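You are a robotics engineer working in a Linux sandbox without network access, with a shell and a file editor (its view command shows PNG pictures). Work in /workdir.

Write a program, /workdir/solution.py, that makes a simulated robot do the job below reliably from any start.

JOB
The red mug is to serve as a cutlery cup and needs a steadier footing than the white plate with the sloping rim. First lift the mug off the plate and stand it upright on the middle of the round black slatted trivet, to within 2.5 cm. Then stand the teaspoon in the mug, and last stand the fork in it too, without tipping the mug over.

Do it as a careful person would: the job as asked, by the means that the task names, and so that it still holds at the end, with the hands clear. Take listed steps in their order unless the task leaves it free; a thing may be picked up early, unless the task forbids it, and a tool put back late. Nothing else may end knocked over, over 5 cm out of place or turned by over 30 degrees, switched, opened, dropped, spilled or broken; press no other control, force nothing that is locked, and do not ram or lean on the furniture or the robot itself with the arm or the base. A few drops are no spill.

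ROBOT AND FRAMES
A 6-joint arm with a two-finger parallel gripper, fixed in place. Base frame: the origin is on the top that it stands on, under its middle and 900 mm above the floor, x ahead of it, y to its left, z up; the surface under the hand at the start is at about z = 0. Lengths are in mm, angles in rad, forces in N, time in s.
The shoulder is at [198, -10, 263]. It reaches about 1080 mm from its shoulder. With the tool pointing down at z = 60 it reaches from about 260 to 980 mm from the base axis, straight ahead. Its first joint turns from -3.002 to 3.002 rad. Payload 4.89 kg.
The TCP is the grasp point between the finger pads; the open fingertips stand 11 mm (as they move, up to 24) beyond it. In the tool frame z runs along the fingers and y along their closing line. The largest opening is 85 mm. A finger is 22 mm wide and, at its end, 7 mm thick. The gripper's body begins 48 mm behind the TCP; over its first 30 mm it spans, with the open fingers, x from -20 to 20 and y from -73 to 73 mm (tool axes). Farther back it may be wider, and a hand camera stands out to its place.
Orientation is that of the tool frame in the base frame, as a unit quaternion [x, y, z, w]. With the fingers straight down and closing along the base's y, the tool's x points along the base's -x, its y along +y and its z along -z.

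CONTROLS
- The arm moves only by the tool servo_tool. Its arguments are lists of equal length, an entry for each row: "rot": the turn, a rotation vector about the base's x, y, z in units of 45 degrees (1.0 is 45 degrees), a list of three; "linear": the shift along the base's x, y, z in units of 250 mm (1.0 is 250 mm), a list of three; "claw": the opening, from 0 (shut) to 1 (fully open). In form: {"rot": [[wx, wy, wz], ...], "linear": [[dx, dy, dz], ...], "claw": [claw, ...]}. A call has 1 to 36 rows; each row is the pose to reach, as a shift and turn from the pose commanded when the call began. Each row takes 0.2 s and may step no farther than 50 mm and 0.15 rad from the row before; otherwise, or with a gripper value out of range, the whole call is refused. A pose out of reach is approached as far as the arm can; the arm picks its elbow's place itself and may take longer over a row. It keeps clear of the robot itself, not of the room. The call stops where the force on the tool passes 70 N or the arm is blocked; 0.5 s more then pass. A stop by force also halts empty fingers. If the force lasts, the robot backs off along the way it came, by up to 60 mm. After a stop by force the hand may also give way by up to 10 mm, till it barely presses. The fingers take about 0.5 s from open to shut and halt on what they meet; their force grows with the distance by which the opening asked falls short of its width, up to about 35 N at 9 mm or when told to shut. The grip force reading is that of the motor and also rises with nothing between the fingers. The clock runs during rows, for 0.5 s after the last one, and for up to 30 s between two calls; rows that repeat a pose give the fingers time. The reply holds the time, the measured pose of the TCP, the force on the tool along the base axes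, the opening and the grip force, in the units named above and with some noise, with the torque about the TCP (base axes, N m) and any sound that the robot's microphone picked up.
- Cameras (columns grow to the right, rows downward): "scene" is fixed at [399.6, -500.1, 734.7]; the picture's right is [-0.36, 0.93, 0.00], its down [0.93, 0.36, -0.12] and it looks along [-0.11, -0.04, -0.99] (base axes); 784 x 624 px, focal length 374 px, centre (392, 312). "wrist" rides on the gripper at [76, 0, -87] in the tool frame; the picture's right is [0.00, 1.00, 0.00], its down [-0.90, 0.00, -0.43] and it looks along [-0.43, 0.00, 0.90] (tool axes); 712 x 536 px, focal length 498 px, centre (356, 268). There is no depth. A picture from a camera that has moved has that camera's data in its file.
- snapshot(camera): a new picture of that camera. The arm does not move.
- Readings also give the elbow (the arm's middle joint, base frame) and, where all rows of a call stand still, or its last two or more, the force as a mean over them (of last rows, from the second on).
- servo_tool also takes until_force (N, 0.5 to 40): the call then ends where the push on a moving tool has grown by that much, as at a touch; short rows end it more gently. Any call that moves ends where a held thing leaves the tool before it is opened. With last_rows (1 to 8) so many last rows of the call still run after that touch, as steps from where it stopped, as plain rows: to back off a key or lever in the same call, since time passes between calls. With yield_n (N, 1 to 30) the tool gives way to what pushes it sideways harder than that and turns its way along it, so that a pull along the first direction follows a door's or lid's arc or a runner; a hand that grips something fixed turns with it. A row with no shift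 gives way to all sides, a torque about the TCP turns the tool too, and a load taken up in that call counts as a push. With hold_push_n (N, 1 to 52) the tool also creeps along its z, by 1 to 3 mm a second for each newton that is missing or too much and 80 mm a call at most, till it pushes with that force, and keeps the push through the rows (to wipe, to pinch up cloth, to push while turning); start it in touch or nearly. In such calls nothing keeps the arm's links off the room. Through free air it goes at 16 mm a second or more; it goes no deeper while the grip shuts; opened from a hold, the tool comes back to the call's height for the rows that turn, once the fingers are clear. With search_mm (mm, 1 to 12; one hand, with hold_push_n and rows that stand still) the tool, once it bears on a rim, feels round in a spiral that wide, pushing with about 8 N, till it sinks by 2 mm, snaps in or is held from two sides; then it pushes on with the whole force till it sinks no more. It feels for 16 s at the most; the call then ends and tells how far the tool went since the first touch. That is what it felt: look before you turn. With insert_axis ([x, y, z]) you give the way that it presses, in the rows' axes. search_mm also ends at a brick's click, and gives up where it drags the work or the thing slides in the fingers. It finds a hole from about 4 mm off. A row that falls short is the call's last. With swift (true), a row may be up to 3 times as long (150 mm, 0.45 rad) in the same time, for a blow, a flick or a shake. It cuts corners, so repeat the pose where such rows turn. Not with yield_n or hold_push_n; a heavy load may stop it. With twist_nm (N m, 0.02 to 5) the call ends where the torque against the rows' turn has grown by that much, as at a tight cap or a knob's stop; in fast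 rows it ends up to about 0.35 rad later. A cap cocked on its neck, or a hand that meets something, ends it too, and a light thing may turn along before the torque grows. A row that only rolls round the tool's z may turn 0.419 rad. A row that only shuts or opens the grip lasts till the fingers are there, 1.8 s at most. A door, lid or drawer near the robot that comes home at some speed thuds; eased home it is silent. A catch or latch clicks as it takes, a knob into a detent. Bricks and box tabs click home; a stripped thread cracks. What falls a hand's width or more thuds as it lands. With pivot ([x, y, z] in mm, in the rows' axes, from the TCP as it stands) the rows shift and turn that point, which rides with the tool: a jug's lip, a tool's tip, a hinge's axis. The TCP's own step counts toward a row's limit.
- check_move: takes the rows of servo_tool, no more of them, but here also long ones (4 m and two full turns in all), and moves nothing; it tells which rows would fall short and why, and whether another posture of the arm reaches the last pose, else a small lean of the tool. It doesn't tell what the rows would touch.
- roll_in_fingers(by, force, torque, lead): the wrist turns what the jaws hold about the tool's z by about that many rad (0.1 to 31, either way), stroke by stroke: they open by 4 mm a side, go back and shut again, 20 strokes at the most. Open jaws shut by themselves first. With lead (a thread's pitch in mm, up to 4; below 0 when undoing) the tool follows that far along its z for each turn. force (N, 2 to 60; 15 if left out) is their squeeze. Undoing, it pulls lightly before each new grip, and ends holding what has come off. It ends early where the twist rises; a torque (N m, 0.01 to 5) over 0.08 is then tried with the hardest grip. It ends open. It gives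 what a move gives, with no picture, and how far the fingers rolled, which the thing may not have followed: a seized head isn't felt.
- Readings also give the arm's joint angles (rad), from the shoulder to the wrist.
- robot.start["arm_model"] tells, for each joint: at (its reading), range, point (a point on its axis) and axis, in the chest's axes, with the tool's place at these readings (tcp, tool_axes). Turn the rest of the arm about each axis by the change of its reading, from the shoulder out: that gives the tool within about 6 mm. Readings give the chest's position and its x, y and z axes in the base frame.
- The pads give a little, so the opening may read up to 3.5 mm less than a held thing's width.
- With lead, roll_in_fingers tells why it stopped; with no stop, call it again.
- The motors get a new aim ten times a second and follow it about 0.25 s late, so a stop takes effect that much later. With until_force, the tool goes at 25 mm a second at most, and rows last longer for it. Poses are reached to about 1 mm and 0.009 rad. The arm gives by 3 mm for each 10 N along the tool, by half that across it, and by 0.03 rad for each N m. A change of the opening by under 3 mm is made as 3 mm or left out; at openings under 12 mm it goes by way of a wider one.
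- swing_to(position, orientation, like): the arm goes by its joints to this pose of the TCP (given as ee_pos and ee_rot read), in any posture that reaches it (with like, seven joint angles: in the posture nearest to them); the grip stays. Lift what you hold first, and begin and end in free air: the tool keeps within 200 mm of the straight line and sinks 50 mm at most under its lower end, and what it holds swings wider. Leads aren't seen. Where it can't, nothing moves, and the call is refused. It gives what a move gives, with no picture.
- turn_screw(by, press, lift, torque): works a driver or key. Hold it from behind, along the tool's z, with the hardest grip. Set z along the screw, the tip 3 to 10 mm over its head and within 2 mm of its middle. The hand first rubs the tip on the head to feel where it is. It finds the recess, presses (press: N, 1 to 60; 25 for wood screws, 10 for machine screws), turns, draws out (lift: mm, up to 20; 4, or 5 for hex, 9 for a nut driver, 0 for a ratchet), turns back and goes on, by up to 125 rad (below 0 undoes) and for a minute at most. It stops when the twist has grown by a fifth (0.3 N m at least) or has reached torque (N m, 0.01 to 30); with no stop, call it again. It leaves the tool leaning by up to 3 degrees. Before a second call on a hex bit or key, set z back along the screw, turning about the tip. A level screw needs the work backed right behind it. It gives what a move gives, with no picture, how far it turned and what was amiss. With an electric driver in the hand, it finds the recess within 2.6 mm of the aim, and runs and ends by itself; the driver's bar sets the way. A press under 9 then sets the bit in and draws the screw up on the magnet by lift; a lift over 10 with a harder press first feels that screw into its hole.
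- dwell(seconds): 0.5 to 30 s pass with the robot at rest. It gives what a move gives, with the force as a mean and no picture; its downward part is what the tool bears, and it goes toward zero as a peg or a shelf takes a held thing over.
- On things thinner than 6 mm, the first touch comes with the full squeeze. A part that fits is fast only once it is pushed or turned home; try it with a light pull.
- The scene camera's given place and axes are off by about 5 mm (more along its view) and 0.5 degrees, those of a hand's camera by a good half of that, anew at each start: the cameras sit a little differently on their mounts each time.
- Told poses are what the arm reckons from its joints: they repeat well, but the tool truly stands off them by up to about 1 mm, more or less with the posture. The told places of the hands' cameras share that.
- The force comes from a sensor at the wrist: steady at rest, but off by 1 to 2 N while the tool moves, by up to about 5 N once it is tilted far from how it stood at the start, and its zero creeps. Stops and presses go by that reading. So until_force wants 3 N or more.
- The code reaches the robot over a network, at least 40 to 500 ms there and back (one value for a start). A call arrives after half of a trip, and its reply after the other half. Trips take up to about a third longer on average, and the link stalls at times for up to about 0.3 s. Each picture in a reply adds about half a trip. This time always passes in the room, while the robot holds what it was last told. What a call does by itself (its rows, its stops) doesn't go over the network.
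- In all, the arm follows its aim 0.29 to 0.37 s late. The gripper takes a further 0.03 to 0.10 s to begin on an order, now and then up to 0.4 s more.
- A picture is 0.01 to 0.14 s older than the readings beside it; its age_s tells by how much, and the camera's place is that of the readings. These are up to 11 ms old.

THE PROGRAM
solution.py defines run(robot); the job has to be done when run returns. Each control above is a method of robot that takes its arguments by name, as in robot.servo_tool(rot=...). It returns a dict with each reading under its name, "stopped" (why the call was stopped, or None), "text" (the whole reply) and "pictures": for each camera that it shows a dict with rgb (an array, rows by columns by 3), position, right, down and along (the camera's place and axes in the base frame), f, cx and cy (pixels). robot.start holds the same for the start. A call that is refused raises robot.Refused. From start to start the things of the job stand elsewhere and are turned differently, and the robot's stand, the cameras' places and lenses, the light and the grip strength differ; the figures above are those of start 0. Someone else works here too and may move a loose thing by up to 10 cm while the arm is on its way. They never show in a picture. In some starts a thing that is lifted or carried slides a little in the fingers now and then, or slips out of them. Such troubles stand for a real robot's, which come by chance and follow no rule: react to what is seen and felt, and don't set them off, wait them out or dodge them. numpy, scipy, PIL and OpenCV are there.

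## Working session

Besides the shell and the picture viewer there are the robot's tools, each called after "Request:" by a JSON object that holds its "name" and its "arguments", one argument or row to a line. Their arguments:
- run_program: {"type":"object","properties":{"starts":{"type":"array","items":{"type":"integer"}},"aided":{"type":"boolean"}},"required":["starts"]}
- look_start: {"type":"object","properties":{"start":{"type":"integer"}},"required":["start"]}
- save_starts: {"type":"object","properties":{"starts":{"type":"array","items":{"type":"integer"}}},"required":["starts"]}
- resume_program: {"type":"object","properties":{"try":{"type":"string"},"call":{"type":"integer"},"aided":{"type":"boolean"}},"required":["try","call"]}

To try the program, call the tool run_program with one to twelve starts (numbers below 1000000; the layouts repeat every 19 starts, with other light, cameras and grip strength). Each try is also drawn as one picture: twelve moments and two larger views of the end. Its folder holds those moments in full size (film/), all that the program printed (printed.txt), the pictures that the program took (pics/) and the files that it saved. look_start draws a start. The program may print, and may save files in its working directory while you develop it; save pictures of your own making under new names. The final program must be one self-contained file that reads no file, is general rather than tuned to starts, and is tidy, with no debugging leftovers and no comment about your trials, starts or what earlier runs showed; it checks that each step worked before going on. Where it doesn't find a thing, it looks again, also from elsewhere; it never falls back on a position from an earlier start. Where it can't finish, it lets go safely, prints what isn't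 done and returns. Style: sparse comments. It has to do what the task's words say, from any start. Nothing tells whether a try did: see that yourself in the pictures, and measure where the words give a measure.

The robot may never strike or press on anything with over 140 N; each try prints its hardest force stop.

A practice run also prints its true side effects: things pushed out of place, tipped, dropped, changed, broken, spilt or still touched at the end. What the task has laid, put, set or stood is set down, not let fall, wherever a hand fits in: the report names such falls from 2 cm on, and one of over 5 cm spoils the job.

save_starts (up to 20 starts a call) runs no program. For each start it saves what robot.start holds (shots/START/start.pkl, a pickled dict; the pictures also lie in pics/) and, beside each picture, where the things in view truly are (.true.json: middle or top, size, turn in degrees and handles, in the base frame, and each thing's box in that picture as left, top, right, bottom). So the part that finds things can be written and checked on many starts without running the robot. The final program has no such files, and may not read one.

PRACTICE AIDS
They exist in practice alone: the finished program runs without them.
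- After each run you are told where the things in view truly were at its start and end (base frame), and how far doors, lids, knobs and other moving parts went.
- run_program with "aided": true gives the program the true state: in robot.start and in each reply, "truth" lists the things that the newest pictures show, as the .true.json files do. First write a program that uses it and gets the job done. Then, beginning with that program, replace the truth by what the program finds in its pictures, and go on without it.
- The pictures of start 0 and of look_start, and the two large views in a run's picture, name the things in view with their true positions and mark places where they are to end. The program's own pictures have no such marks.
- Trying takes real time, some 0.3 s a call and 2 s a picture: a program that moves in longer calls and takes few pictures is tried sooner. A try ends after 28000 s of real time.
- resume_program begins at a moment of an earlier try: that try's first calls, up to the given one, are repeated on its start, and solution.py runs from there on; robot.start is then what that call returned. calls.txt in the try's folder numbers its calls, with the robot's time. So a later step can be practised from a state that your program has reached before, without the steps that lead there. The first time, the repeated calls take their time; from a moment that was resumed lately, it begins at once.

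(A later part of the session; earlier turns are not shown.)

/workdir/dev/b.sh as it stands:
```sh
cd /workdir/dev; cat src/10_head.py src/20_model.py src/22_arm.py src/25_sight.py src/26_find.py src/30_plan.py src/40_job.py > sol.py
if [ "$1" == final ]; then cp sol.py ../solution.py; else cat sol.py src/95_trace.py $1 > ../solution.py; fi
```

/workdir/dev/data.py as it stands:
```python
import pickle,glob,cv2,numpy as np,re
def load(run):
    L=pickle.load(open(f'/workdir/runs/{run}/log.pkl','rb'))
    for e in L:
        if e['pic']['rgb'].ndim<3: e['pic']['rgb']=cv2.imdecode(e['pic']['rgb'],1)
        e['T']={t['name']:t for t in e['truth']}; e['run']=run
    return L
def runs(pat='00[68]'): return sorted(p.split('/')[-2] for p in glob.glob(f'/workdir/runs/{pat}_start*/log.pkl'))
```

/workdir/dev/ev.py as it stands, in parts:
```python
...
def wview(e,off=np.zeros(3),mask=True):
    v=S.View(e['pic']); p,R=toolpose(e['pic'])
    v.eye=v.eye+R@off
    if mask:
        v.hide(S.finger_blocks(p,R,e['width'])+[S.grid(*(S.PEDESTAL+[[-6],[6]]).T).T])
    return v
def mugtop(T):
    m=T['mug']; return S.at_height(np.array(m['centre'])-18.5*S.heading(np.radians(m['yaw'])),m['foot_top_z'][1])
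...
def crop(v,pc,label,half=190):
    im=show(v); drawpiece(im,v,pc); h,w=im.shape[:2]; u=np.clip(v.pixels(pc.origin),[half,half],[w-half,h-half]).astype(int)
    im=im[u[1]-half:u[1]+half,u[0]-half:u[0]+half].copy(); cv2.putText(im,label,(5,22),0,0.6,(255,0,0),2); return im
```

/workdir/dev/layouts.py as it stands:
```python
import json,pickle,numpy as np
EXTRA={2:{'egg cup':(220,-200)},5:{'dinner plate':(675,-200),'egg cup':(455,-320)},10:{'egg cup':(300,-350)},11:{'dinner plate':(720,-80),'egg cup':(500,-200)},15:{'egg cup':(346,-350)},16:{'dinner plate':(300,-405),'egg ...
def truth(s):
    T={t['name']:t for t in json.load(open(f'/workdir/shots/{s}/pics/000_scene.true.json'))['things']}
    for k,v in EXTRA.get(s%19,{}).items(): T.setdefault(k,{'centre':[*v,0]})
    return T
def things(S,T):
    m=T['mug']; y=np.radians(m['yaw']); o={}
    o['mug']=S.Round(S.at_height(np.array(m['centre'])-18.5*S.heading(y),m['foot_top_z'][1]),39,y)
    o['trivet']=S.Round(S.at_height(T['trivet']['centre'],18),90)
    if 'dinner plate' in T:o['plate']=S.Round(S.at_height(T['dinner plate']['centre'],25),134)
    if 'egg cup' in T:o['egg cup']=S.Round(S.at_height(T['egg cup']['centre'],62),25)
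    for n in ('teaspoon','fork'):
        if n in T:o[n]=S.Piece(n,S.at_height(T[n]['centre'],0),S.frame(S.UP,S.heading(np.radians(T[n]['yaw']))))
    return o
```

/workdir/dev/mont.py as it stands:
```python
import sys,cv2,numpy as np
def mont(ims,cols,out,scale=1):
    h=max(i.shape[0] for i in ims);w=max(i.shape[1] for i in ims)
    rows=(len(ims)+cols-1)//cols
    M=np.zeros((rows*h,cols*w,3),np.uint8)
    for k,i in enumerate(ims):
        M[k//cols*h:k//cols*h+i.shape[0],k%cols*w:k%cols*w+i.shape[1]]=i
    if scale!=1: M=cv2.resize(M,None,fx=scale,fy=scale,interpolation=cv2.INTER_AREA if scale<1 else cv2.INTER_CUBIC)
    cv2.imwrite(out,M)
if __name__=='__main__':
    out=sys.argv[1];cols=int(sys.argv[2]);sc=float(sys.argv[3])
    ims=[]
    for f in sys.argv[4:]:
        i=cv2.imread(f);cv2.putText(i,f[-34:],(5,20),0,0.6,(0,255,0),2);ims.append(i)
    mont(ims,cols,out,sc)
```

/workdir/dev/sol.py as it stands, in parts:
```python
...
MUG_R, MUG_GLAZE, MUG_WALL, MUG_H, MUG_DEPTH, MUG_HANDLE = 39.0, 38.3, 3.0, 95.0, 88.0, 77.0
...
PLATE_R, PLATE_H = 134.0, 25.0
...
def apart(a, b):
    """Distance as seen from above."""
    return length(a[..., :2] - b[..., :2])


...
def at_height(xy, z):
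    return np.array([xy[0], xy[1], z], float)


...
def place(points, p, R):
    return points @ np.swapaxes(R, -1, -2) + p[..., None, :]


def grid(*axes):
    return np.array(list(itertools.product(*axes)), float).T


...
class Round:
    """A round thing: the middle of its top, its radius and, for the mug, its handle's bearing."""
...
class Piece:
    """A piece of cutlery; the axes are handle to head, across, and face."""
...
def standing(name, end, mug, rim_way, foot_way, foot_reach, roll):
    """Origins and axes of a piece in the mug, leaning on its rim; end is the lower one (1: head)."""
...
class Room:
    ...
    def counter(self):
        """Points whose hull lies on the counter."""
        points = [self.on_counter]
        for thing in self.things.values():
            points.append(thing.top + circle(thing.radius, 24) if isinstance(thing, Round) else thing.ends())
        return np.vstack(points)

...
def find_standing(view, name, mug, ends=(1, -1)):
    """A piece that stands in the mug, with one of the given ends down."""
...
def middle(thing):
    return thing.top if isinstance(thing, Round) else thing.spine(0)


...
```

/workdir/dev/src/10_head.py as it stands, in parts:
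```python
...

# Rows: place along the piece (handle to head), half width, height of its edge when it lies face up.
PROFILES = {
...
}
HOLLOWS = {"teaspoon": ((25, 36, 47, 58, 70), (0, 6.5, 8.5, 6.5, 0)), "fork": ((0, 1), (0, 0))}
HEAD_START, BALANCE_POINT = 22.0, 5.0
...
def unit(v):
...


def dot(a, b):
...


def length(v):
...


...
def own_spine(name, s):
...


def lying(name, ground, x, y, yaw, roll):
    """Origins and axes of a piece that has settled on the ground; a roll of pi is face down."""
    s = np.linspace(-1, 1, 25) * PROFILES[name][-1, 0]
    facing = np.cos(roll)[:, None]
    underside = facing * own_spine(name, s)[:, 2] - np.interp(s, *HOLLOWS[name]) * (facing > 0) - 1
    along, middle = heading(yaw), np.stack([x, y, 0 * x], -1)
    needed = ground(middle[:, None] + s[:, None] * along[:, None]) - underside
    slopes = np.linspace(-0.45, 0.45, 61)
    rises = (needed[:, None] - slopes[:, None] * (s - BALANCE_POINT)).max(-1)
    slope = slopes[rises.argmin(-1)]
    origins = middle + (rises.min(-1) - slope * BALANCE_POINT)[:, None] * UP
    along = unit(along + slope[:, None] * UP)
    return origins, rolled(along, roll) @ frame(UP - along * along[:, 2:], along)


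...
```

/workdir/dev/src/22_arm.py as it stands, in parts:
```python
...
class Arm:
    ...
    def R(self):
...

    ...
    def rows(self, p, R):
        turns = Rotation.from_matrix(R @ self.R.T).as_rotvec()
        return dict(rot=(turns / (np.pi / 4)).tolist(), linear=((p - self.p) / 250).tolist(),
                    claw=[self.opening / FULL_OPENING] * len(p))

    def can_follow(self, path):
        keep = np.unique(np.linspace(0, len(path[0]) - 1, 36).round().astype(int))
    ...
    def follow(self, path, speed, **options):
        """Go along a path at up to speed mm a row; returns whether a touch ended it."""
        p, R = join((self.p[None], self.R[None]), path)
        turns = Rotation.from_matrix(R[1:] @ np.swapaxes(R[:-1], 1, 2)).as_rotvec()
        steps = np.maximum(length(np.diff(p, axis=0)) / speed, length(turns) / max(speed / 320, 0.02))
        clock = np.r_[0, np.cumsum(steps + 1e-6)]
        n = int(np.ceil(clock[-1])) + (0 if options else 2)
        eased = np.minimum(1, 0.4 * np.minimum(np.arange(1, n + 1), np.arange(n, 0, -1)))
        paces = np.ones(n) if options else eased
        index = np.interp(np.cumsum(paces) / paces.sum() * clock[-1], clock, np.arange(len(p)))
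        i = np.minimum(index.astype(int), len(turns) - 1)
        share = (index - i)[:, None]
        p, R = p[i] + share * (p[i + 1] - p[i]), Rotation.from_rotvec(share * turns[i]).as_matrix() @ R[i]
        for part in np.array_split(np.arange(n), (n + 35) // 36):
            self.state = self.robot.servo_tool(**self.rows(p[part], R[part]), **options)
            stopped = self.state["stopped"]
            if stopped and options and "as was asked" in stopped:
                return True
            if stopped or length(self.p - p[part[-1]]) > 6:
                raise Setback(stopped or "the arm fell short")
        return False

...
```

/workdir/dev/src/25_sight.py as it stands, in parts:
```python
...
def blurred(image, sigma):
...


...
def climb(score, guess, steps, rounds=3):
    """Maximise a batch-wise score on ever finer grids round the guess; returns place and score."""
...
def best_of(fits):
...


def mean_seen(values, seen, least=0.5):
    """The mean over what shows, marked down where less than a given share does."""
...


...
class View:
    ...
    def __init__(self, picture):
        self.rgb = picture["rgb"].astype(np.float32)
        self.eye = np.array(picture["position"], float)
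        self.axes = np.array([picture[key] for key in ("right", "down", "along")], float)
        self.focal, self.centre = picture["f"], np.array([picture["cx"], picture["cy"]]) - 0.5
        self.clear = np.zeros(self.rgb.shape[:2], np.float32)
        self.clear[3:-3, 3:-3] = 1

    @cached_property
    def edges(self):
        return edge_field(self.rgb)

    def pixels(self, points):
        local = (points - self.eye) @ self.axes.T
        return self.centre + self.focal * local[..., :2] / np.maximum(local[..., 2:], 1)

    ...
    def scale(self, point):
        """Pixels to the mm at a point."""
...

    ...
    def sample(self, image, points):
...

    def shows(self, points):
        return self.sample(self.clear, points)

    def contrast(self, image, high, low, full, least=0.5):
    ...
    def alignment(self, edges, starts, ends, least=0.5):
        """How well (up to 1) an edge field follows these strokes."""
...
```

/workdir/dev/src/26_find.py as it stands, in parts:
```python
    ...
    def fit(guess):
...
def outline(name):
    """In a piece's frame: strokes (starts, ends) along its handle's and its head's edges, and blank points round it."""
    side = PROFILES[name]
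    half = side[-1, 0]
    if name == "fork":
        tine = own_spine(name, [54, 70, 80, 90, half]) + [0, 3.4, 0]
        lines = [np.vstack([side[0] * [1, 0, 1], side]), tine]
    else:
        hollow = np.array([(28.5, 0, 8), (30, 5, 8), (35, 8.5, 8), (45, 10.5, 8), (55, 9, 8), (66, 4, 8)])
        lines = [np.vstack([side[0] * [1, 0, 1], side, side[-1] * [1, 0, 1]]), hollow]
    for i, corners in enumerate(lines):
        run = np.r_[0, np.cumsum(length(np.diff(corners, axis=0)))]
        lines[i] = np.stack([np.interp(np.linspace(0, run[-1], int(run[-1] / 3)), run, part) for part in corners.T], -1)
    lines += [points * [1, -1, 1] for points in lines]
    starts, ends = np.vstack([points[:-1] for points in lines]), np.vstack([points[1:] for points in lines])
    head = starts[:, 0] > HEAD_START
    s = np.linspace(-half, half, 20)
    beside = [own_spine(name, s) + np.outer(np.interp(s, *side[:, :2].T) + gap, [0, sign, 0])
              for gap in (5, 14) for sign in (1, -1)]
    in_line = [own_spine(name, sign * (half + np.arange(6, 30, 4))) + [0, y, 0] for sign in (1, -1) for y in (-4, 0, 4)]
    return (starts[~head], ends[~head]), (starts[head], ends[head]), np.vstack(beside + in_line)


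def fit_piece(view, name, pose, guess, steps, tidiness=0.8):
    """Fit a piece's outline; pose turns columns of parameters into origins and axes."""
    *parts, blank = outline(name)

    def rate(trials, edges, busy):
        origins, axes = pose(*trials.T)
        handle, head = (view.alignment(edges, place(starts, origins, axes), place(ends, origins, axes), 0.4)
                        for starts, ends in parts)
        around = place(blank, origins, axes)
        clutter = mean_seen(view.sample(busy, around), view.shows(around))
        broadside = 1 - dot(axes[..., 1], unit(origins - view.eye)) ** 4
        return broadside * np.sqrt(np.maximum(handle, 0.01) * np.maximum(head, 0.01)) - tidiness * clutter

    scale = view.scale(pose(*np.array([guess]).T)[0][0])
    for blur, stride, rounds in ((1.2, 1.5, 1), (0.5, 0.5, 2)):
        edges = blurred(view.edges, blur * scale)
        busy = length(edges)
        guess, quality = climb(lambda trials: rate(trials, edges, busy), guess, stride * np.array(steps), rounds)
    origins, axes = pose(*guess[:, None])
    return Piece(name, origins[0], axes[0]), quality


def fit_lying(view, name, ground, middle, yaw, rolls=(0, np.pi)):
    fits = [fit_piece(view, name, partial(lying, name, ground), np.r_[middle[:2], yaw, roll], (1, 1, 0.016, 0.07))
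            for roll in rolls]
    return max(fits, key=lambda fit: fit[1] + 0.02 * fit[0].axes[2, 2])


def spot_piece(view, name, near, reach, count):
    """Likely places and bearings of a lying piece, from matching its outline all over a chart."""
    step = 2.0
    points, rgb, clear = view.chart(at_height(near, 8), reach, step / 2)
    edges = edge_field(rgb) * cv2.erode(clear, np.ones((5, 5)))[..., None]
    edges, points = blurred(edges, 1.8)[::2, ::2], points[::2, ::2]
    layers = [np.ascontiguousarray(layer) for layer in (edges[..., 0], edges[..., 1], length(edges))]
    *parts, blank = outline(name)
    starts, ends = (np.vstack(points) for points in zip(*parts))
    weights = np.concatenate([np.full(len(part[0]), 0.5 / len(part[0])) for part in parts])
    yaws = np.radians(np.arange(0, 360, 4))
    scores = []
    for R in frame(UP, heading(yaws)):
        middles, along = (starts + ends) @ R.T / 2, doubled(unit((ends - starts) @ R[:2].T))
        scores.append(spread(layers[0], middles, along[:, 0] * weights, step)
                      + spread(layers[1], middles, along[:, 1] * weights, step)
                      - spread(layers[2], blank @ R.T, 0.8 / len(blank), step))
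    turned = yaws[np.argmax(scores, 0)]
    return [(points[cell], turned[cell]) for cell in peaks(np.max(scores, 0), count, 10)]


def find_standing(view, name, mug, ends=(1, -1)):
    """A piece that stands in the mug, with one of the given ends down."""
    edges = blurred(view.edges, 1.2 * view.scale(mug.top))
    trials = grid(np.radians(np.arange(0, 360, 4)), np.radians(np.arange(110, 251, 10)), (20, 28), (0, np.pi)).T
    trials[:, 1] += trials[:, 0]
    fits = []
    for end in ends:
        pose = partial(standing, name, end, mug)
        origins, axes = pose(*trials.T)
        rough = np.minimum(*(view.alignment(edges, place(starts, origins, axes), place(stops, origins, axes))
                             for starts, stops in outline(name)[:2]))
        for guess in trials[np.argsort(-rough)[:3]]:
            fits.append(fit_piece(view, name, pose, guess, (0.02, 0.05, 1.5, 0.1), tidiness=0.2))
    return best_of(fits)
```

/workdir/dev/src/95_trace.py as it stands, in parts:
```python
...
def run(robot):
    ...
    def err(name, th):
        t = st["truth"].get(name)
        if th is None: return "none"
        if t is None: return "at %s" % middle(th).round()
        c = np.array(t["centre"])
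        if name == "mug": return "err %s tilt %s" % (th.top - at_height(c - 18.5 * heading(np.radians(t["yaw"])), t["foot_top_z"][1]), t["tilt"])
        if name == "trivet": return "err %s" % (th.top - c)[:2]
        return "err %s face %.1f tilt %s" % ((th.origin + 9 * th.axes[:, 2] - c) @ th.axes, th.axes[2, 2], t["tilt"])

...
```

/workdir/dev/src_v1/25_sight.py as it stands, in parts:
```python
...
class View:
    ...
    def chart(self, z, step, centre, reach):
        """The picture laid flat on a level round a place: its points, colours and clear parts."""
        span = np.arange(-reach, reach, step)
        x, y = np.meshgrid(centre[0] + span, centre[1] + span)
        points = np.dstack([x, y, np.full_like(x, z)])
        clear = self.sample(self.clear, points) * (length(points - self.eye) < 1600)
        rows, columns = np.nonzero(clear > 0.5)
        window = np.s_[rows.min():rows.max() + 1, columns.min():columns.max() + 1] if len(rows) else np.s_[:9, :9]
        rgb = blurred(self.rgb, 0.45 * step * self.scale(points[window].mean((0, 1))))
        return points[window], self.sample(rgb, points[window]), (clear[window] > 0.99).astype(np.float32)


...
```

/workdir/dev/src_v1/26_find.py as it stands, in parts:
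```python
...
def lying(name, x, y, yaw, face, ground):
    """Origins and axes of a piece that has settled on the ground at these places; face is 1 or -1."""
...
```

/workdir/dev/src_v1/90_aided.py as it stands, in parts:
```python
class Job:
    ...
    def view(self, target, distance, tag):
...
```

View /workdir/dev/a.png

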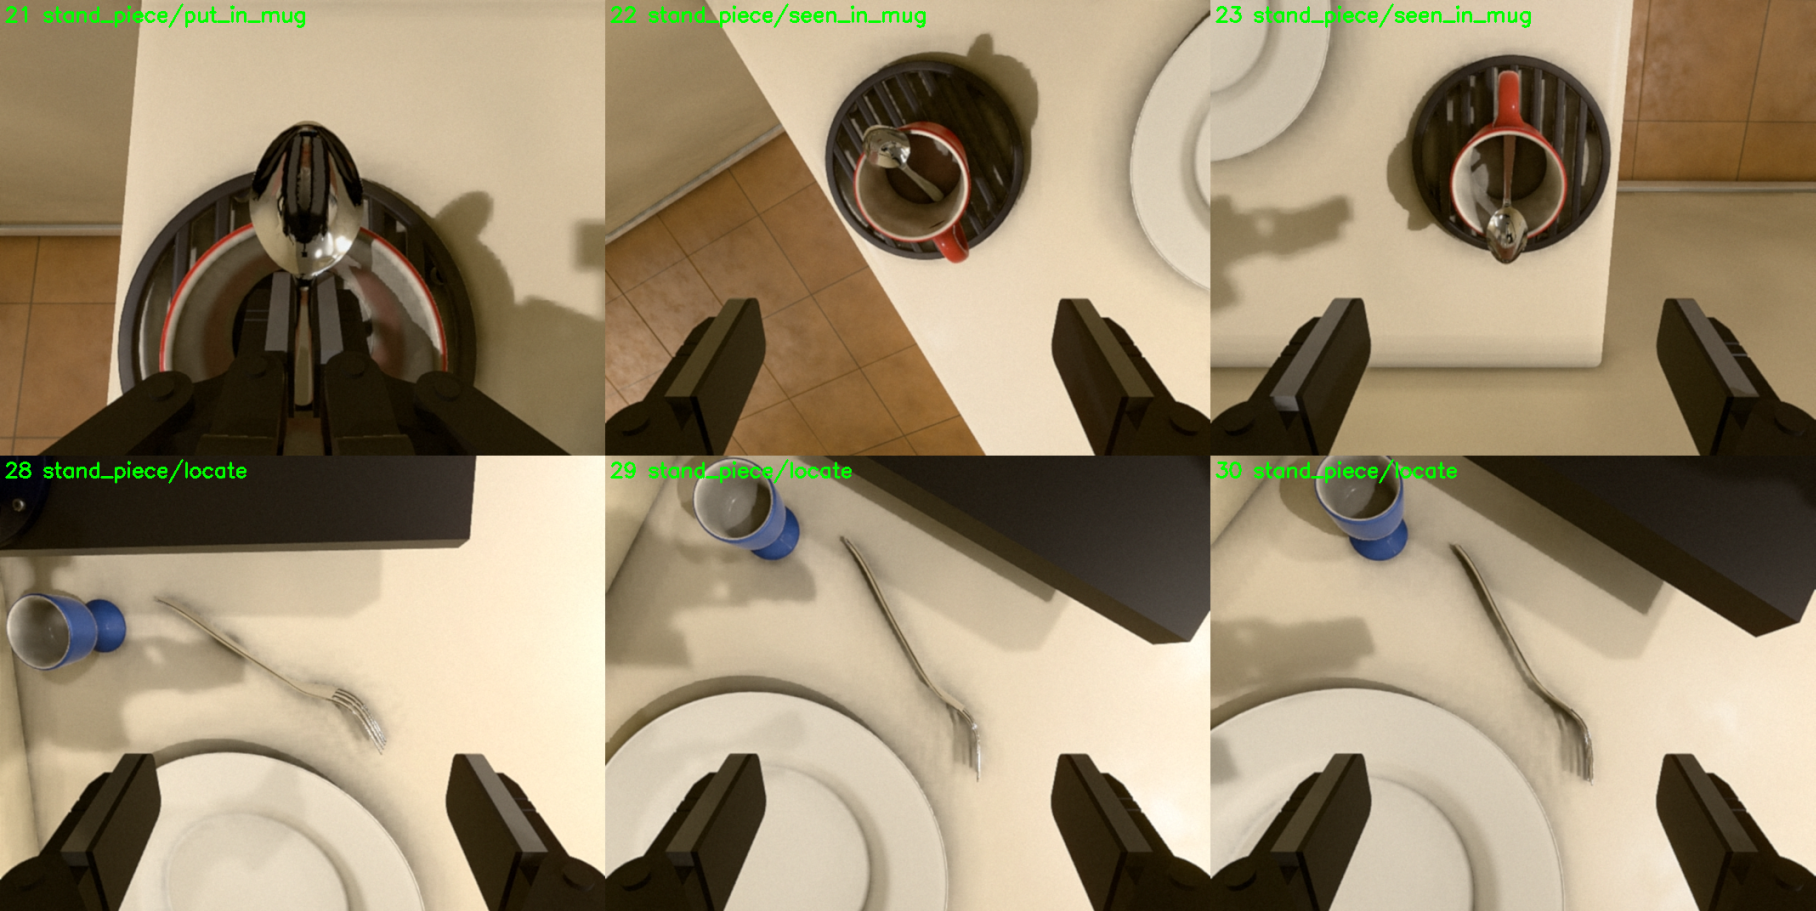

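```bash
cd /workdir/dev; python - <<'E'
import re
def sub(p,a,b,n=1):
    s=open(p).read(); assert a in s,(p,a); open(p,'w').write(s.replace(a,b) if n==0 else s.replace(a,b,n))
p='src/10_head.py'; s=open(p).read()
a=s.index('# Rows: place along'); b=s.index('HOLLOWS =')
s=s[:a]+'''# Rows: place along the piece (handle to head), half width, and how far its edge stands out on the face's side.
PROFILES = {
    "teaspoon": np.array([
        (-70, 1.5, -5.4), (-68, 3.3, -5.5), (-64, 4.4, -5.6), (-52, 4.4, -5.8), (-40, 4.1, -4.4),
        (-20, 3.3, -0.3), (0, 2.5, 3.5), (15, 2.0, 5.7), (22, 2.0, 5.4), (25, 2.6, 4.7),
        (28, 7.0, 3.5), (33, 11.0, 2.8), (40, 13.7, 2.5), (47, 14.5, 2.5), (55, 13.0, 2.3),
        (63, 9.0, 2.2), (68, 5.0, 2.0), (70, 2.0, 2.0)]),
    "fork": np.array([
        (-97.5, 1.5, -4.5), (-95.5, 4.0, -4.6), (-91, 5.6, -5.0), (-80, 5.6, -5.7), (-60, 5.2, -4.2),
        (-40, 4.4, -1.5), (-20, 3.2, 1.2), (0, 2.3, 3.5), (12, 2.2, 4.5), (18, 3.2, 4.3),
        (25, 6.3, 3.4), (33, 9.8, 1.5), (40, 11.7, -0.4), (48, 12.3, -3.0), (60, 11.7, -5.8),
        (70, 11.5, -4.0), (80, 11.4, 1.0), (90, 11.3, 8.0), (97.5, 11.2, 13.5)]),
}
# The rolls about its length at which a piece can lie: face up, face down, on either edge.
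RESTS = {"teaspoon": (0, np.pi), "fork": (0, np.pi, 1.73, -1.73)}
'''+s[b:]
open(p,'w').write(s)
sub(p,'''    underside = facing * own_spine(name, s)[:, 2] - np.interp(s, *HOLLOWS[name]) * (facing > 0) - 1
''','''    bulge = np.hypot(np.interp(s, *HOLLOWS[name]) * np.maximum(facing, 0),
                     np.interp(s, *PROFILES[name][:, :2].T) * np.sin(roll)[:, None])
    underside = facing * own_spine(name, s)[:, 2] - bulge - 1
''')
sub('src/26_find.py','[(28.5, 0, 8), (30, 5, 8), (35, 8.5, 8), (45, 10.5, 8), (55, 9, 8), (66, 4, 8)]','[(28.5, 0, 1), (30, 5, 1), (35, 8.5, 1), (45, 10.5, 1), (55, 9, 1), (66, 4, 1)]')
sub('src/22_arm.py','''        turns = Rotation.from_matrix(R @ self.R.T).as_rotvec()
        return''','''        turns = Rotation.from_matrix(R @ self.R.T).as_rotvec()
        for before, turn in zip(turns, turns[1:]):
            if length(turn - before) > np.pi:
                turn -= 2 * np.pi * unit(turn)
        return''')
sub('src/22_arm.py','(n + 35) // 36','(n + 25) // 26')
sub('src/95_trace.py','th.origin + 9 * th.axes[:, 2]','th.origin + 2 * th.axes[:, 2]')
E
./b.sh; cat > t22.py <<'E'
from ev import *
from functools import partial
L=load('012_start18'); off=np.array([1.6,-1.4,-1.8]); ims=[]
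for i in range(28,46):
    e=L[i]
    if e['cam']!='wrist' or 'fork' not in e['T']: continue
    v=wview(e,off); t=e['T']['fork']
    out=[]
    for roll in (0,np.pi,1.73,-1.73):
        pc,q=S.fit_lying(v,'fork',flat,np.array(t['centre']),np.radians(t['yaw']),(roll,))
        b=1-S.dot(pc.axes[:,1],S.unit(pc.origin-v.eye))**4
        out.append(f"{q:.2f} b{b:.2f} r{np.degrees(np.arctan2(pc.axes[2,1],pc.axes[2,2])):.0f} {(pc.origin-t['centre'])}")
    print(i,*out,sep=' | ')
E
python t22.py
```

```text
28 | 0.23 b0.98 r9 [-2.8  6.5 -1.2] | 0.25 b0.94 r133 [-4.   3.5  0.6] | 0.25 b0.94 r132 [-4.   3.5  0.7] | -0.00 b0.10 r-104 [-5.5 -7.   1.5]
29 | 0.25 b0.94 r29 [-4.5  3.   1.3] | 0.27 b0.91 r145 [-3.9  2.2  0.4] | 0.27 b0.90 r144 [-3.7  2.2  0.5] | 0.06 b0.87 r-143 [0.1 8.6 0.7]
30 | 0.28 b0.93 r44 [-4.1 -0.3  2.4] | 0.31 b0.91 r160 [-4.3  3.5 -1.4] | 0.28 b0.91 r46 [-4.1 -0.3  2.4] | 0.16 b1.00 r-152 [-3.5  2.1 -0.5]
32 | 0.32 b0.94 r46 [-3.9 -0.1  2.4] | 0.32 b0.90 r153 [-4.3  0.8 -0.6] | 0.32 b0.93 r47 [-4.3  0.1  2.4] | 0.16 b1.00 r-150 [-1.5  0.5 -0.2]
33 | 0.21 b0.94 r23 [-3.   2.   0.6] | 0.23 b0.85 r134 [-1.3  1.5  0.7] | 0.23 b0.85 r134 [-1.3  1.4  0.7] | 0.07 b0.89 r-151 [-0.4  9.  -0.4]
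34 | 0.24 b0.96 r35 [-3.2  0.2  2.1] | 0.28 b0.86 r150 [ 0.9 -0.5 -0.2] | -0.00 b0.07 r101 [-9.2 -9.8  1.6] | 0.10 b0.99 r-152 [ 0.2  1.3 -0.5]
35 | 0.26 b0.78 r38 [-1.5  5.   2.3] | 0.23 b0.96 r138 [-7.   6.5  0.8] | 0.23 b0.74 r115 [-3.1  5.9  1.7] | 0.00 b0.41 r-90 [ -5.7 -10.5   2.1]
36 | 0.33 b0.90 r48 [2.8 1.  2.5] | 0.32 b0.92 r136 [-3.   4.5  0.7] | 0.35 b0.85 r126 [-2.2  5.   1.6] | 0.12 b0.99 r-151 [ 1.2  3.3 -0.4]
37 | 0.06 b0.97 r18 [3.3 0.7 0.3] | 0.05 b0.97 r134 [1.  8.5 0.7] | 0.05 b0.95 r129 [0.5 6.5 1.2] | -0.01 b0.74 r-130 [ -5.  -12.    1.1]
38 | 0.36 b0.98 r-6 [-1.3  5.7 -1.6] | 0.37 b0.99 r130 [-0.1  6.3  1. ] | 0.37 b0.87 r107 [0.  8.7 1.2] | 0.19 b0.99 r-51 [-8.   7.5  2.7]
39 | 0.30 b1.00 r48 [-5.5 -1.   2.5] | 0.35 b0.93 r-179 [-1.5  5.  -3.1] | 0.34 b0.97 r59 [-2.4  1.8  3.1] | 0.25 b1.00 r-152 [-5.8  7.8 -0.5]
40 | 0.29 b0.98 r46 [-1.1 -1.3  2.4] | 0.35 b0.91 r173 [ 0.3  3.2 -2. ] | 0.29 b0.96 r52 [-1.   0.7  2.7] | 0.22 b1.00 r-152 [-5.6  4.8 -0.5]
41 | 0.06 b1.00 r24 [-5.3 -6.5  0.7] | 0.06 b1.00 r-163 [-2.1 -7.3 -1.6] | 0.06 b0.98 r53 [-4.8 -2.7  2.8] | 0.06 b1.00 r-138 [-1.7 -7.2  0.7]
43 | 0.26 b0.92 r33 [-7.6  5.8  1.9] | 0.27 b0.88 r141 [-1.2  1.5  0.8] | 0.27 b0.87 r140 [-1.2  1.5  0.8] | 0.08 b0.93 r-144 [-0.7  8.7  0.5]
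44 | 0.34 b0.98 r-2 [ 2.3  3.2 -2.2] | 0.32 b0.99 r139 [-1.2  5.5  0.8] | 0.33 b0.93 r124 [0.6 6.3 1.5] | 0.19 b0.94 r-57 [-5.7  3.   3. ]
45 | 0.33 b0.98 r48 [-0.1 -0.7  2.5] | 0.34 b0.96 r169 [-3.3  4.8 -1.9] | 0.33 b0.98 r48 [ 0.  -0.8  2.5] | 0.21 b1.00 r-150 [ 1.1 -0.6 -0.2]
```

```bash
cd /workdir/dev; cat > ed.py <<'E'
def sub(p,a,b,n=1):
    p='/workdir/dev/src/'+p
    s=open(p).read(); assert a in s,(p,a); open(p,'w').write(s.replace(a,b) if n==0 else s.replace(a,b,n))
def between(p,a,b,new):
    p='/workdir/dev/src/'+p
    s=open(p).read(); i=s.index(a); j=s.index(b,i) if b else len(s); open(p,'w').write(s[:i]+new+s[j:])
E
python - <<'E'
from ed import *
sub('26_find.py','''        broadside = 1 - dot(axes[..., 1], unit(origins - view.eye)) ** 4
        return broadside * np.sqrt''','''        return np.sqrt''')
between('26_find.py','def fit_lying','def spot_piece','''def fit_lying(view, name, ground, middle, yaw, rests):
    def pose(rest, x, y, yaw, lean):
        return lying(name, ground, x, y, yaw, rest + 0.4 * np.tanh(lean))

    fits = [fit_piece(view, name, partial(pose, rest), np.r_[middle[:2], yaw, 0], (1, 1, 0.016, 0.18)) for rest in rests]
    return max(fits, key=lambda fit: fit[1] + 0.02 * fit[0].axes[2, 2])


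''')
E
./b.sh; python t22.py; cat t10.py
```

```text
28 | 0.27 b0.86 r22 [-3.3  3.5  0.5] | 0.20 b1.00 r157 [-4.2  1.7 -1.2] | 0.39 b0.29 r93 [-3.   6.   1.9] | 0.09 b0.34 r-82 [ 7.3 11.4  2.4]
29 | 0.25 b0.97 r23 [-1.9  1.3  0.6] | 0.25 b0.98 r157 [-1.   0.8 -1.2] | 0.36 b0.48 r120 [-2.5  3.8  1.2] | 0.09 b0.49 r-121 [-1.8 11.8  1.3]
30 | 0.25 b1.00 r23 [-2.  -0.7  0.6] | 0.35 b0.89 r157 [-4.3  3.5 -1.2] | 0.35 b0.24 r84 [-3.8  6.3  2.3] | 0.10 b0.58 r-111 [-2.4  8.7  1.5]
32 | 0.26 b1.00 r22 [-1.7 -0.1  0.6] | 0.34 b0.93 r157 [-3.8  0.8 -1.2] | 0.35 b0.54 r80 [0.6 2.1 2.4] | 0.10 b0.86 r-121 [3.2 5.7 1.3]
33 | 0.23 b0.95 r22 [-3.   2.   0.5] | 0.20 b1.00 r158 [-0.9 -0.3 -1.2] | 0.36 b0.39 r110 [-2.1  3.8  1.3] | 0.09 b0.38 r-121 [2.7 8.8 1.3]
34 | 0.21 b1.00 r23 [-3.8  0.9  0.6] | 0.29 b0.94 r158 [ 1.8 -1.8 -1.2] | 0.36 b0.21 r82 [3.6 0.7 2.4] | 0.05 b0.07 r-82 [3.1 9.1 2.4]
35 | 0.26 b0.93 r22 [-2.6  3.8  0.5] | 0.20 b1.00 r161 [-6.5  4.  -1.5] | 0.39 b0.47 r97 [-1.   6.5  1.8] | 0.08 b0.51 r-77 [6.9 8.3 2.6]
36 | 0.27 b0.99 r22 [-0.8  3.8  0.5] | 0.27 b0.99 r157 [ 1.5  1.  -1.2] | 0.41 b0.81 r121 [-1.5  4.   1.3] | 0.08 b0.84 r-117 [ 0.  10.   1.3]
37 | 0.06 b0.96 r17 [ 5.7 10.9  0.2] | 0.05 b1.00 r158 [ 2.   6.2 -1.2] | 0.07 b0.82 r110 [3.5 9.5 1.3] | 0.01 b0.53 r-102 [ 1.9 -9.3  1.5]
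38 | 0.41 b0.83 r17 [-1.   8.7  0.3] | 0.28 b1.00 r157 [-0.8  4.  -1.2] | 0.45 b0.85 r105 [0.  8.7 1.4] | 0.11 b0.82 r-77 [-4.7 10.8  2.6]
39 | 0.25 b1.00 r22 [-4.5  2.3  0.6] | 0.46 b0.65 r159 [-0.5  5.8 -1.4] | 0.43 b0.69 r86 [0.  2.  2.2] | 0.20 b0.98 r-121 [-7.3  4.5  1.3]
40 | 0.26 b1.00 r22 [-0.5 -2.2  0.5] | 0.41 b0.70 r158 [ 2.5  2.2 -1.3] | 0.44 b0.25 r95 [0.3 3.7 1.8] | 0.10 b0.92 r-122 [0.  5.8 1.3]
41 | 0.06 b0.99 r13 [ 0.6 -8.3 -0.3] | 0.06 b0.99 r-167 [-1.9 -7.1 -1.8] | 0.05 b0.75 r77 [-2.6 -8.1  2.7] | 0.05 b0.96 r-121 [-5.1 -3.5  1.2]
43 | 0.25 b0.98 r23 [-4.5  4.8  0.6] | 0.24 b0.99 r157 [-7.3  3.3 -1.2] | 0.43 b0.38 r110 [-5.7  4.   1.4] | 0.10 b0.58 r-120 [1.4 8.3 1.1]
44 | 0.42 b0.70 r22 [-0.3  5.3  0.5] | 0.29 b1.00 r158 [ 0.5  3.  -1.2] | 0.51 b0.47 r96 [-2.8  7.   1.8] | 0.16 b0.65 r-77 [-8.3  5.   2.7]
45 | 0.28 b1.00 r23 [-3.2  0.7  0.6] | 0.35 b0.88 r158 [-7.   4.5 -1.3] | 0.39 b0.78 r77 [0.2 1.8 2.6] | 0.10 b0.94 r-121 [1.  0.  1.2]
from ev import *
from multiprocessing import Pool
cv2.setNumThreads(1)
def work(r):
    T=things(S,truth(int(r.split('start')[1]))); room=S.Room(np.zeros(3),np.zeros(3)); room.things={k:T[k] for k in ('plate','trivet') if k in T}
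    L=load(r); off=calib(L); out=[]
    for i,e in enumerate(L):
        if e['cam']!='wrist' or e['tag'] not in('trivet','mug','mug check','teaspoon','fork'): continue
        v=wview(e,off); mid=v.on_level(v.centre,0)
        for n in ('teaspoon','fork'):
            fits=[S.fit_lying(v,n,room.ground,*c) for c in S.spot_piece(v,n,mid,300,3) if S.outside_hull(room.counter(),c[0])<90]
            pc,q=S.best_of(fits)
            if pc is None: continue
            out.append((r,i,e['tag'],n,q,v.shows(pc.balls()[:,:3]).mean(),perr(pc,e['T'].get(n)),pc))
    return out
if __name__=='__main__':
    with Pool(2) as P: X=sum(P.map(work,runs()),[])
    pickle.dump(X,open('t10.pkl','wb'))
    ok=lambda x:S.length(x[6][:2])<12 and abs(x[6][2])<8
    good=[x for x in X if ok(x)]; bad=[x for x in X if not ok(x)]
    fmt=lambda x:f"{x[0]} {x[1]} {x[2]}/{x[3]} Q{x[4]:.2f} seen {x[5]:.2f} {x[6]} face {x[7].axes[2,2]:.0f}"
    print(len(good),len(bad))
    for x in sorted(good,key=lambda x:x[4])[:10]: print('good',fmt(x))
    for x in sorted(bad,key=lambda x:-x[4])[:12]: print('bad',fmt(x))
    for x in bad:
        if x[2]==x[3]: print('MISS',fmt(x))
    for x in good:
        if x[7].axes[2,2]<0: print('FLIP',fmt(x))
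    for n in ('teaspoon','fork'):
        E=np.array([x[6] for x in good if x[3]==n and x[2]==n]); print(n,E.mean(0),E.std(0),np.abs(E).max(0))
```

```bash
cd /workdir/dev; cat > t23.py <<'E'
from ev import *
L=load('012_start18'); off=np.array([1.6,-1.4,-1.8]); ims=[]
for i in (22,23,24):
    e=L[i]; v=wview(e,off); mug=S.Round(mugtop(e['T']),39,0)
    pc,q=S.find_standing(v,'teaspoon',mug,(-1,)); print(q,pc.origin,pc.axes[:,0]*10,pc.axes[:,2]*10)
    ims.append(cv2.resize(crop(v,pc,f'{q:.2f}',110),None,fx=2.5,fy=2.5))
    pose=lambda *a:S.standing('teaspoon',-1,mug,*a)
    for roll in (0,np.pi):
        pc,q=S.fit_piece(v,'teaspoon',pose,np.array([-np.pi/2,np.pi/2,30,roll]),(0.02,0.05,1.5,0.1),0.2); print('  ',q,pc.origin,pc.axes[:,0]*10,pc.axes[:,2]*10)
        ims.append(cv2.resize(crop(v,pc,f'{q:.2f}',110),None,fx=2.5,fy=2.5))
mont(ims,3,'a.png',0.8)
E
python t23.py
```

```text
0.19304522328113466 [ 293.4 -638.3   85.4] [-1.4 -4.8  8.7] [-7.5 -5.2 -4.1]
   0.34094432300651334 [ 296.1 -618.2   82.9] [ 0.2 -6.6  7.5] [-1.7  7.3  6.6]
   0.18782399615329293 [ 299.4 -629.3   79.9] [ 0.4 -6.   8. ] [-4.9 -7.1 -5.1]
0.16416783713491542 [ 294.3 -596.9   82.8] [-0.   5.4  8.4] [-1.4  8.3 -5.4]
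   0.3840235043330897 [ 294.7 -617.8   82.8] [-0.2 -6.7  7.5] [0.  7.5 6.7]
   0.2509329580723463 [ 294.5 -619.7   74.3] [-0.2 -6.8  7.3] [-1.2 -7.2 -6.8]
0.2894623483597288 [ 270.1 -614.3   83.2] [-2.9 -4.6  8.4] [-8.  -3.7 -4.8]
   0.318302959892091 [ 294.4 -619.4   83.4] [ 0.2 -6.5  7.6] [-1.5  7.5  6.5]
   0.27282609575594086 [ 297.2 -620.6   75.8] [ 0.6 -6.7  7.4] [ 6.9 -5.1 -5.1]
```

View /workdir/dev/a.png

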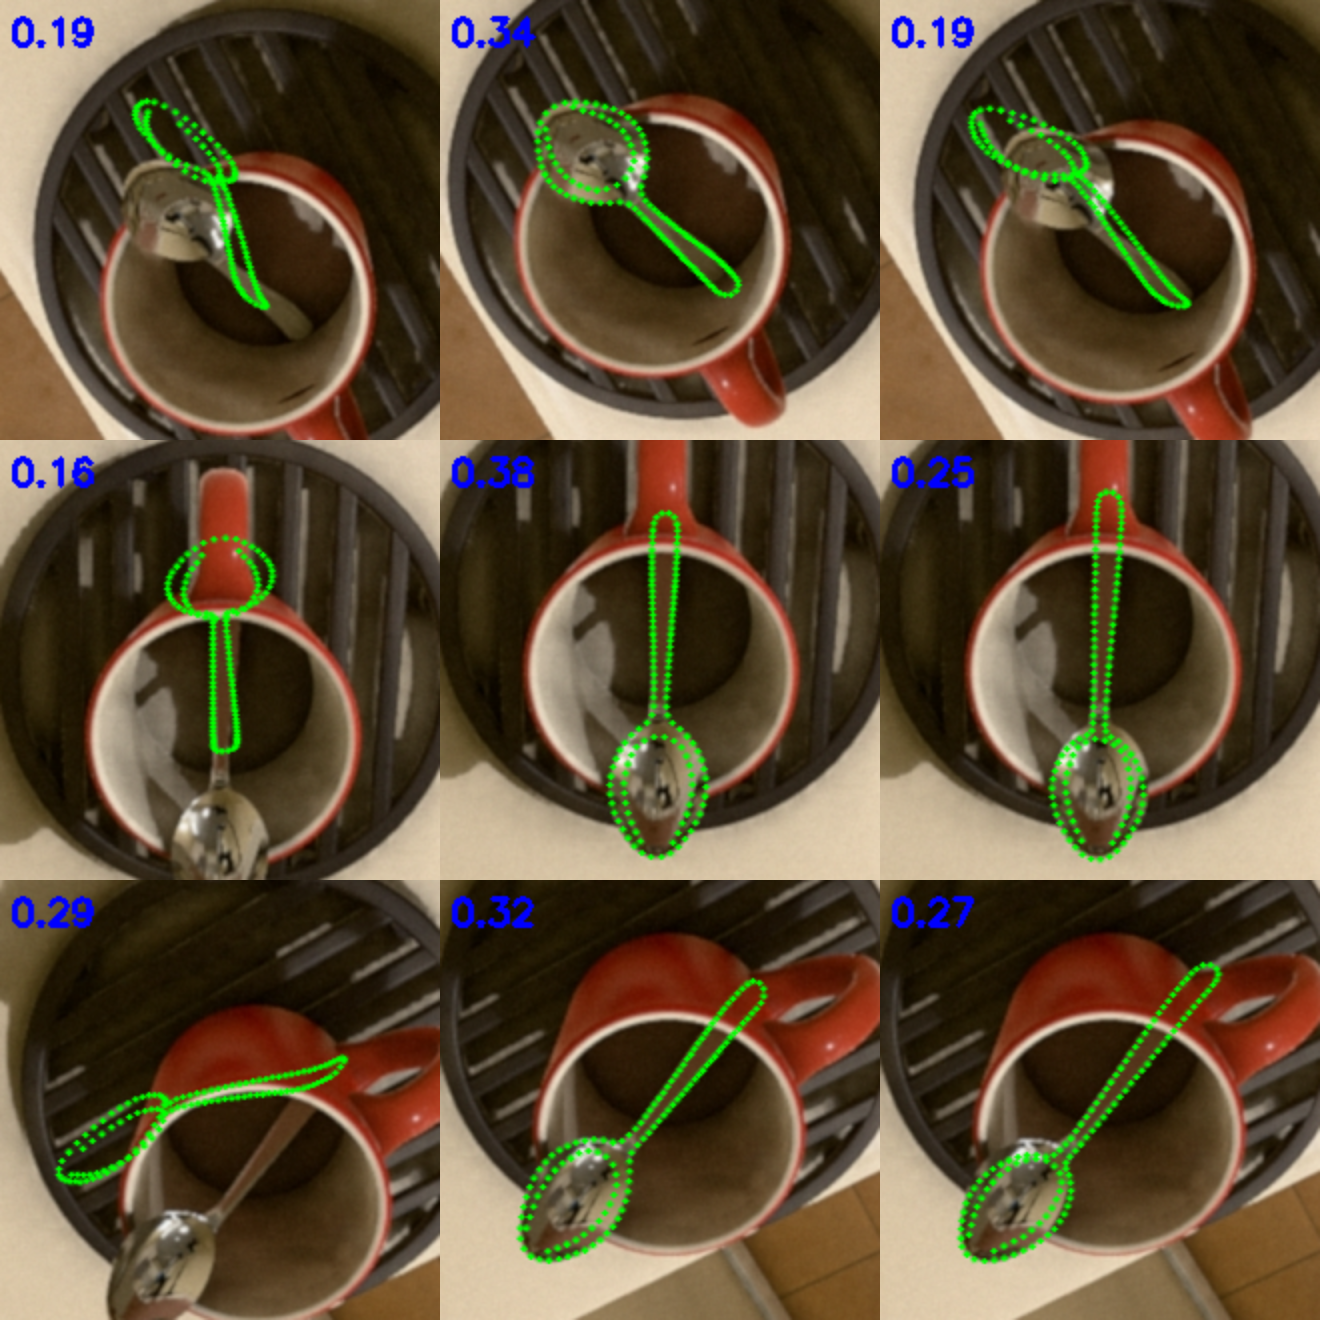

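```bash
cd /workdir/dev; python - <<'E'
from ed import *
between('26_find.py','def fit_piece','def spot_piece','''def fit_piece(views, name, pose, guess, steps, tidiness=0.8):
    """Fit a piece's outline in some views at once; pose turns columns of parameters into origins and axes."""
    *parts, blank = outline(name)

    def rate(trials, blur):
        origins, axes = pose(*trials.T)
        strokes, around = [[place(ends, origins, axes) for ends in part] for part in parts], place(blank, origins, axes)
        total = 0
        for view in views:
            edges, busy = view.soft_edges(round(blur * view.scale(middle), 1))
            handle, head = (np.maximum(view.alignment(edges, *part, 0.4), 0.01) for part in strokes)
            total += np.sqrt(handle * head) - tidiness * mean_seen(view.sample(busy, around), view.shows(around))
        return total / len(views)

    middle = pose(*np.array([guess]).T)[0][0]
    for blur, stride, rounds in ((1.2, 1.5, 1), (0.5, 0.5, 2)):
        guess, quality = climb(partial(rate, blur=blur), guess, stride * np.array(steps), rounds)
    origins, axes = pose(*guess[:, None])
    return Piece(name, origins[0], axes[0]), quality


def fit_lying(views, name, ground, middle, yaw, rests):
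    def pose(rest, x, y, yaw, lean):
        return lying(name, ground, x, y, yaw, rest + 0.4 * np.tanh(lean))

    fits = [fit_piece(views, name, partial(pose, rest), np.r_[middle[:2], yaw, 0], (1, 1, 0.016, 0.18))
            for rest in rests]
    return max(fits, key=lambda fit: fit[1] + 0.02 * fit[0].axes[2, 2])


''')
between('26_find.py','def find_standing',None,'''def find_standing(view, name, mug, ends=(1, -1)):
    """A piece that stands in the mug, with one of the given ends down."""
    def pose(end, rest, rim_way, askew, reach, lean):
        return standing(name, end, mug, rim_way, rim_way + np.pi + askew, reach, rest + 0.8 * np.tanh(lean))

    view = copy.copy(view)
    view.mouth = mug.top
    edges = view.soft_edges(round(1.2 * view.scale(mug.top), 1))[0]
    trials = grid(np.radians(np.arange(0, 360, 3)), np.radians(np.arange(-60, 61, 10)), (18, 24, 30), [0]).T
    seeds = []
    for way in itertools.product(ends, (0, np.pi)):
        origins, axes = pose(*way, *trials.T)
        rough = np.minimum(*(view.alignment(edges, place(starts, origins, axes), place(stops, origins, axes), 0.4)
                             for starts, stops in outline(name)[:2]))
        for sector in np.array_split(np.arange(len(trials)), 20):
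            best = sector[np.argmax(rough[sector])]
            seeds.append((rough[best], partial(pose, *way), trials[best]))
    seeds.sort(key=lambda seed: -seed[0])
    return best_of(fit_piece([view], name, *seed[1:], (0.02, 0.05, 1.5, 0.12), tidiness=0.2) for seed in seeds[:6])


''')
sub('25_sight.py','''        self.clear[3:-3, 3:-3] = 1
''','''        self.clear[3:-3, 3:-3] = 1
        self.mouth = None
        self.soft_edges = cache(self.soft_edges)
''')
sub('25_sight.py','''    def pixels(self, points):''','''    def soft_edges(self, sigma):
        """The blurred edge field and its strength."""
        edges = blurred(self.edges, sigma)
        return edges, length(edges)

    def pixels(self, points):''')
sub('25_sight.py','''        return self.sample(self.clear, points)
''','''        clear = self.sample(self.clear, points)
        if self.mouth is None:
            return clear
        share = (self.eye[2] - self.mouth[2]) / (self.eye[2] - points[..., 2:])
        return clear * ((share[..., 0] > 1) | (apart(self.eye + share * (points - self.eye), self.mouth) < MUG_R - MUG_WALL))
''')
sub('25_sight.py','''"""A picture with its camera; clear is zero where something known hides the counter."""','''"""A picture with its camera. Clear is zero where something known is in the way; with a mouth (the mug's top),
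    what lies deeper shows only through it."""''')
sub('26_find.py','edges = blurred(view.edges, 1.2 * view.scale(at_height(near, PLATE_H)))','edges, _ = view.soft_edges(1.2 * view.scale(at_height(near, PLATE_H)))')
sub('40_job.py','copy.deepcopy(view)','copy.copy(view)')
sub('25_sight.py','''        for corners in blocks:
''','''        self.clear = self.clear.copy()
        for corners in blocks:
''')
E
./b.sh; python - <<'E'
from data import *
import collections
print(collections.Counter(e['tag'] for r in runs() for e in load(r) if e['cam']=='wrist'))
E
cat t13.py
```

```text
Counter({'teaspoon': 25, 'teaspoon hover': 25, 'fork': 24, 'fork hover': 24, 'mug hover': 23, 'trivet': 21, 'mug': 21, 'mug gripped': 20, 'mug lifted': 20, 'teaspoon lifted': 20, 'mug over': 19, 'mug placed': 19, 'mug check': 19, 'fork lifted': 19, 'teaspoon over': 18, 'teaspoon in': 18, 'teaspoon check': 18, 'fork over': 18, 'fork in': 18, 'fork check': 18, 'teaspoon low': 18, 'fork low': 17, 'fail': 15, 'mug low': 13})
from ev import *
from multiprocessing import Pool
import collections,functools
cv2.setNumThreads(1)
R=pickle.load(open('t10.pkl','rb'))
G=collections.defaultdict(lambda:collections.defaultdict(list))
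for x in R: G[x[0]][(x[1],x[3])].append(x)
def field(rgb,s1,s2,k,a):
    level=np.log(rgb.mean(-1)+20)
    g=[np.dstack([cv2.Scharr(S.blurred(level,s),cv2.CV_32F,dx,1-dx,scale=1/32) for dx in(1,0)]) for s in(s1,s2)]
    m=S.length(g[0]); u=g[0]/(m[...,None]+1e-9)
    sharp=np.maximum(m-a*np.abs(S.dot(g[1],u))-1.5*np.median(m),0)
    w=sharp/(sharp+k)
    return np.dstack([(u[...,0]**2-u[...,1]**2)*w,2*u[...,0]*u[...,1]*w]).astype(np.float32)
@functools.cache
def shape(name,gap):
    a,b,head=S.outline(name)
    t=S.unit((b-a)*[1,1,0]); side=np.sign(a[:,1]+b[:,1])[:,None]
    n=np.c_[-t[:,1],t[:,0],0*t[:,0]]*side
    outer=~((a[:,0]>55)&(np.abs(a[:,1])<3.5)&(name=='fork'))
    halo=((a+b)/2+gap*n)[outer]
    L=S.PROFILES[name][-1,0]
    ends=S.grid(np.r_[-L-np.array([5,9,13,17]),L+np.array([6,10,14,18])],(-4,0,4),[0]).T
    ends[:,2]=np.interp(ends[:,0],*S.PROFILES[name][:,::2].T)
    return a,b,head,halo,ends
def fit(v,F,name,x,y,yaw,P):
    half=S.PROFILES[name][-1,0]; scale=v.scale(np.array([x,y,0])); guess=np.array([x,y,yaw])
    a,b,head,halo,ends=shape(name,P['gap'])
    for blur,step,rounds in ((1.2,1.5,1),(P['blur'],0.5,2)):
        f=S.blurred(F,blur*scale); en=S.length(f)*v.clear
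        def parts(poses):
            o,A=S.lying(name,*poses.T,1,flat)
            val,seen=v.alignment(f,S.place(a,o,A),S.place(b,o,A))
            h=[S.share_seen(v.sample(en,S.place(q,o,A)),v.sample(v.clear,S.place(q,o,A)),0.3) for q in (halo,ends)]
            return S.share_seen(val[:,head],seen[:,head],0.4),S.share_seen(val[:,~head],seen[:,~head],0.4),h[0],h[1],seen.mean(-1)
        def score(poses):
            p=parts(poses); return 0.5*(p[0]+p[1])-P['lam']*p[2]-0.1*p[3]
        guess,_=S.climb(score,guess,np.array([1,1,1.3/half])*step,rounds)
    o,A=S.lying(name,*guess[:,None],1,flat)
    return S.Piece(name,o[0],A[0]),np.array(parts(guess[None]))[:,0]
Q=lambda f:np.sqrt(max(f[0],0)*max(f[1],0))-0.5*f[2]-0.5*f[3]
def work(args):
    r,P=args; L=load(r); off=calib(L); out=[]
    for (i,n),xs in G[r].items():
        e=L[i]; v=wview(e,off); F=field(v.rgb,P['s1'],P['s2'],P['k'],P['a']); t=e['T'].get(n); best=None
        for x in xs:
            pc,f=fit(v,F,n,*x[8].origin[:2],S.bearing(x[8].axes[:,0]),P)
            if best is None or Q(f)>Q(best[1]): best=(pc,f)
        pc,f=best
        if t and t['tilt']<25:
            d=(pc.origin-t['centre'])@S.frame(S.UP,S.heading(np.radians(t['yaw']))); dy=np.degrees(S.wrap(S.bearing(pc.axes[:,0])-np.radians(t['yaw'])))
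        else: d=np.full(3,999.); dy=999
        out.append((r,i,e['tag'],n,0,f,d[:2],dy,pc))
    return out
base=dict(s1=0.8,s2=2.5,k=0.015,a=1.0,gap=3.0,blur=0.5,lam=0.5)
if __name__=='__main__':
  for ch in eval(sys.argv[1]):
    P={**base,**ch}
    with Pool(2) as pool: X=sum(pool.map(work,[(r,P) for r in runs()]),[])
    good=[x for x in X if S.length(x[6])<12 and abs(x[7])<8 and x[5][4]>0.85]; bad=[x for x in X if not(S.length(x[6])<12 and abs(x[7])<8)]
    print(ch,len(good),'good',np.sort([Q(x[5]) for x in good])[[0,1,2,4,8,20]]*100,'bad',np.sort([Q(x[5]) for x in bad])[::-1][[0,1,2,4,8,20]]*100)
    for n in ('teaspoon','fork'):
        E=np.array([np.r_[x[6],x[7]] for x in good if x[3]==n]); print('    ',n,E.mean(0),E.std(0),np.abs(E).max(0))
    pickle.dump(X,open('t13.pkl','wb'))  File "<stdin>", line 80
    ''')
    ^
SyntaxError: unterminated triple-quoted string literal (detected at line 80)
```

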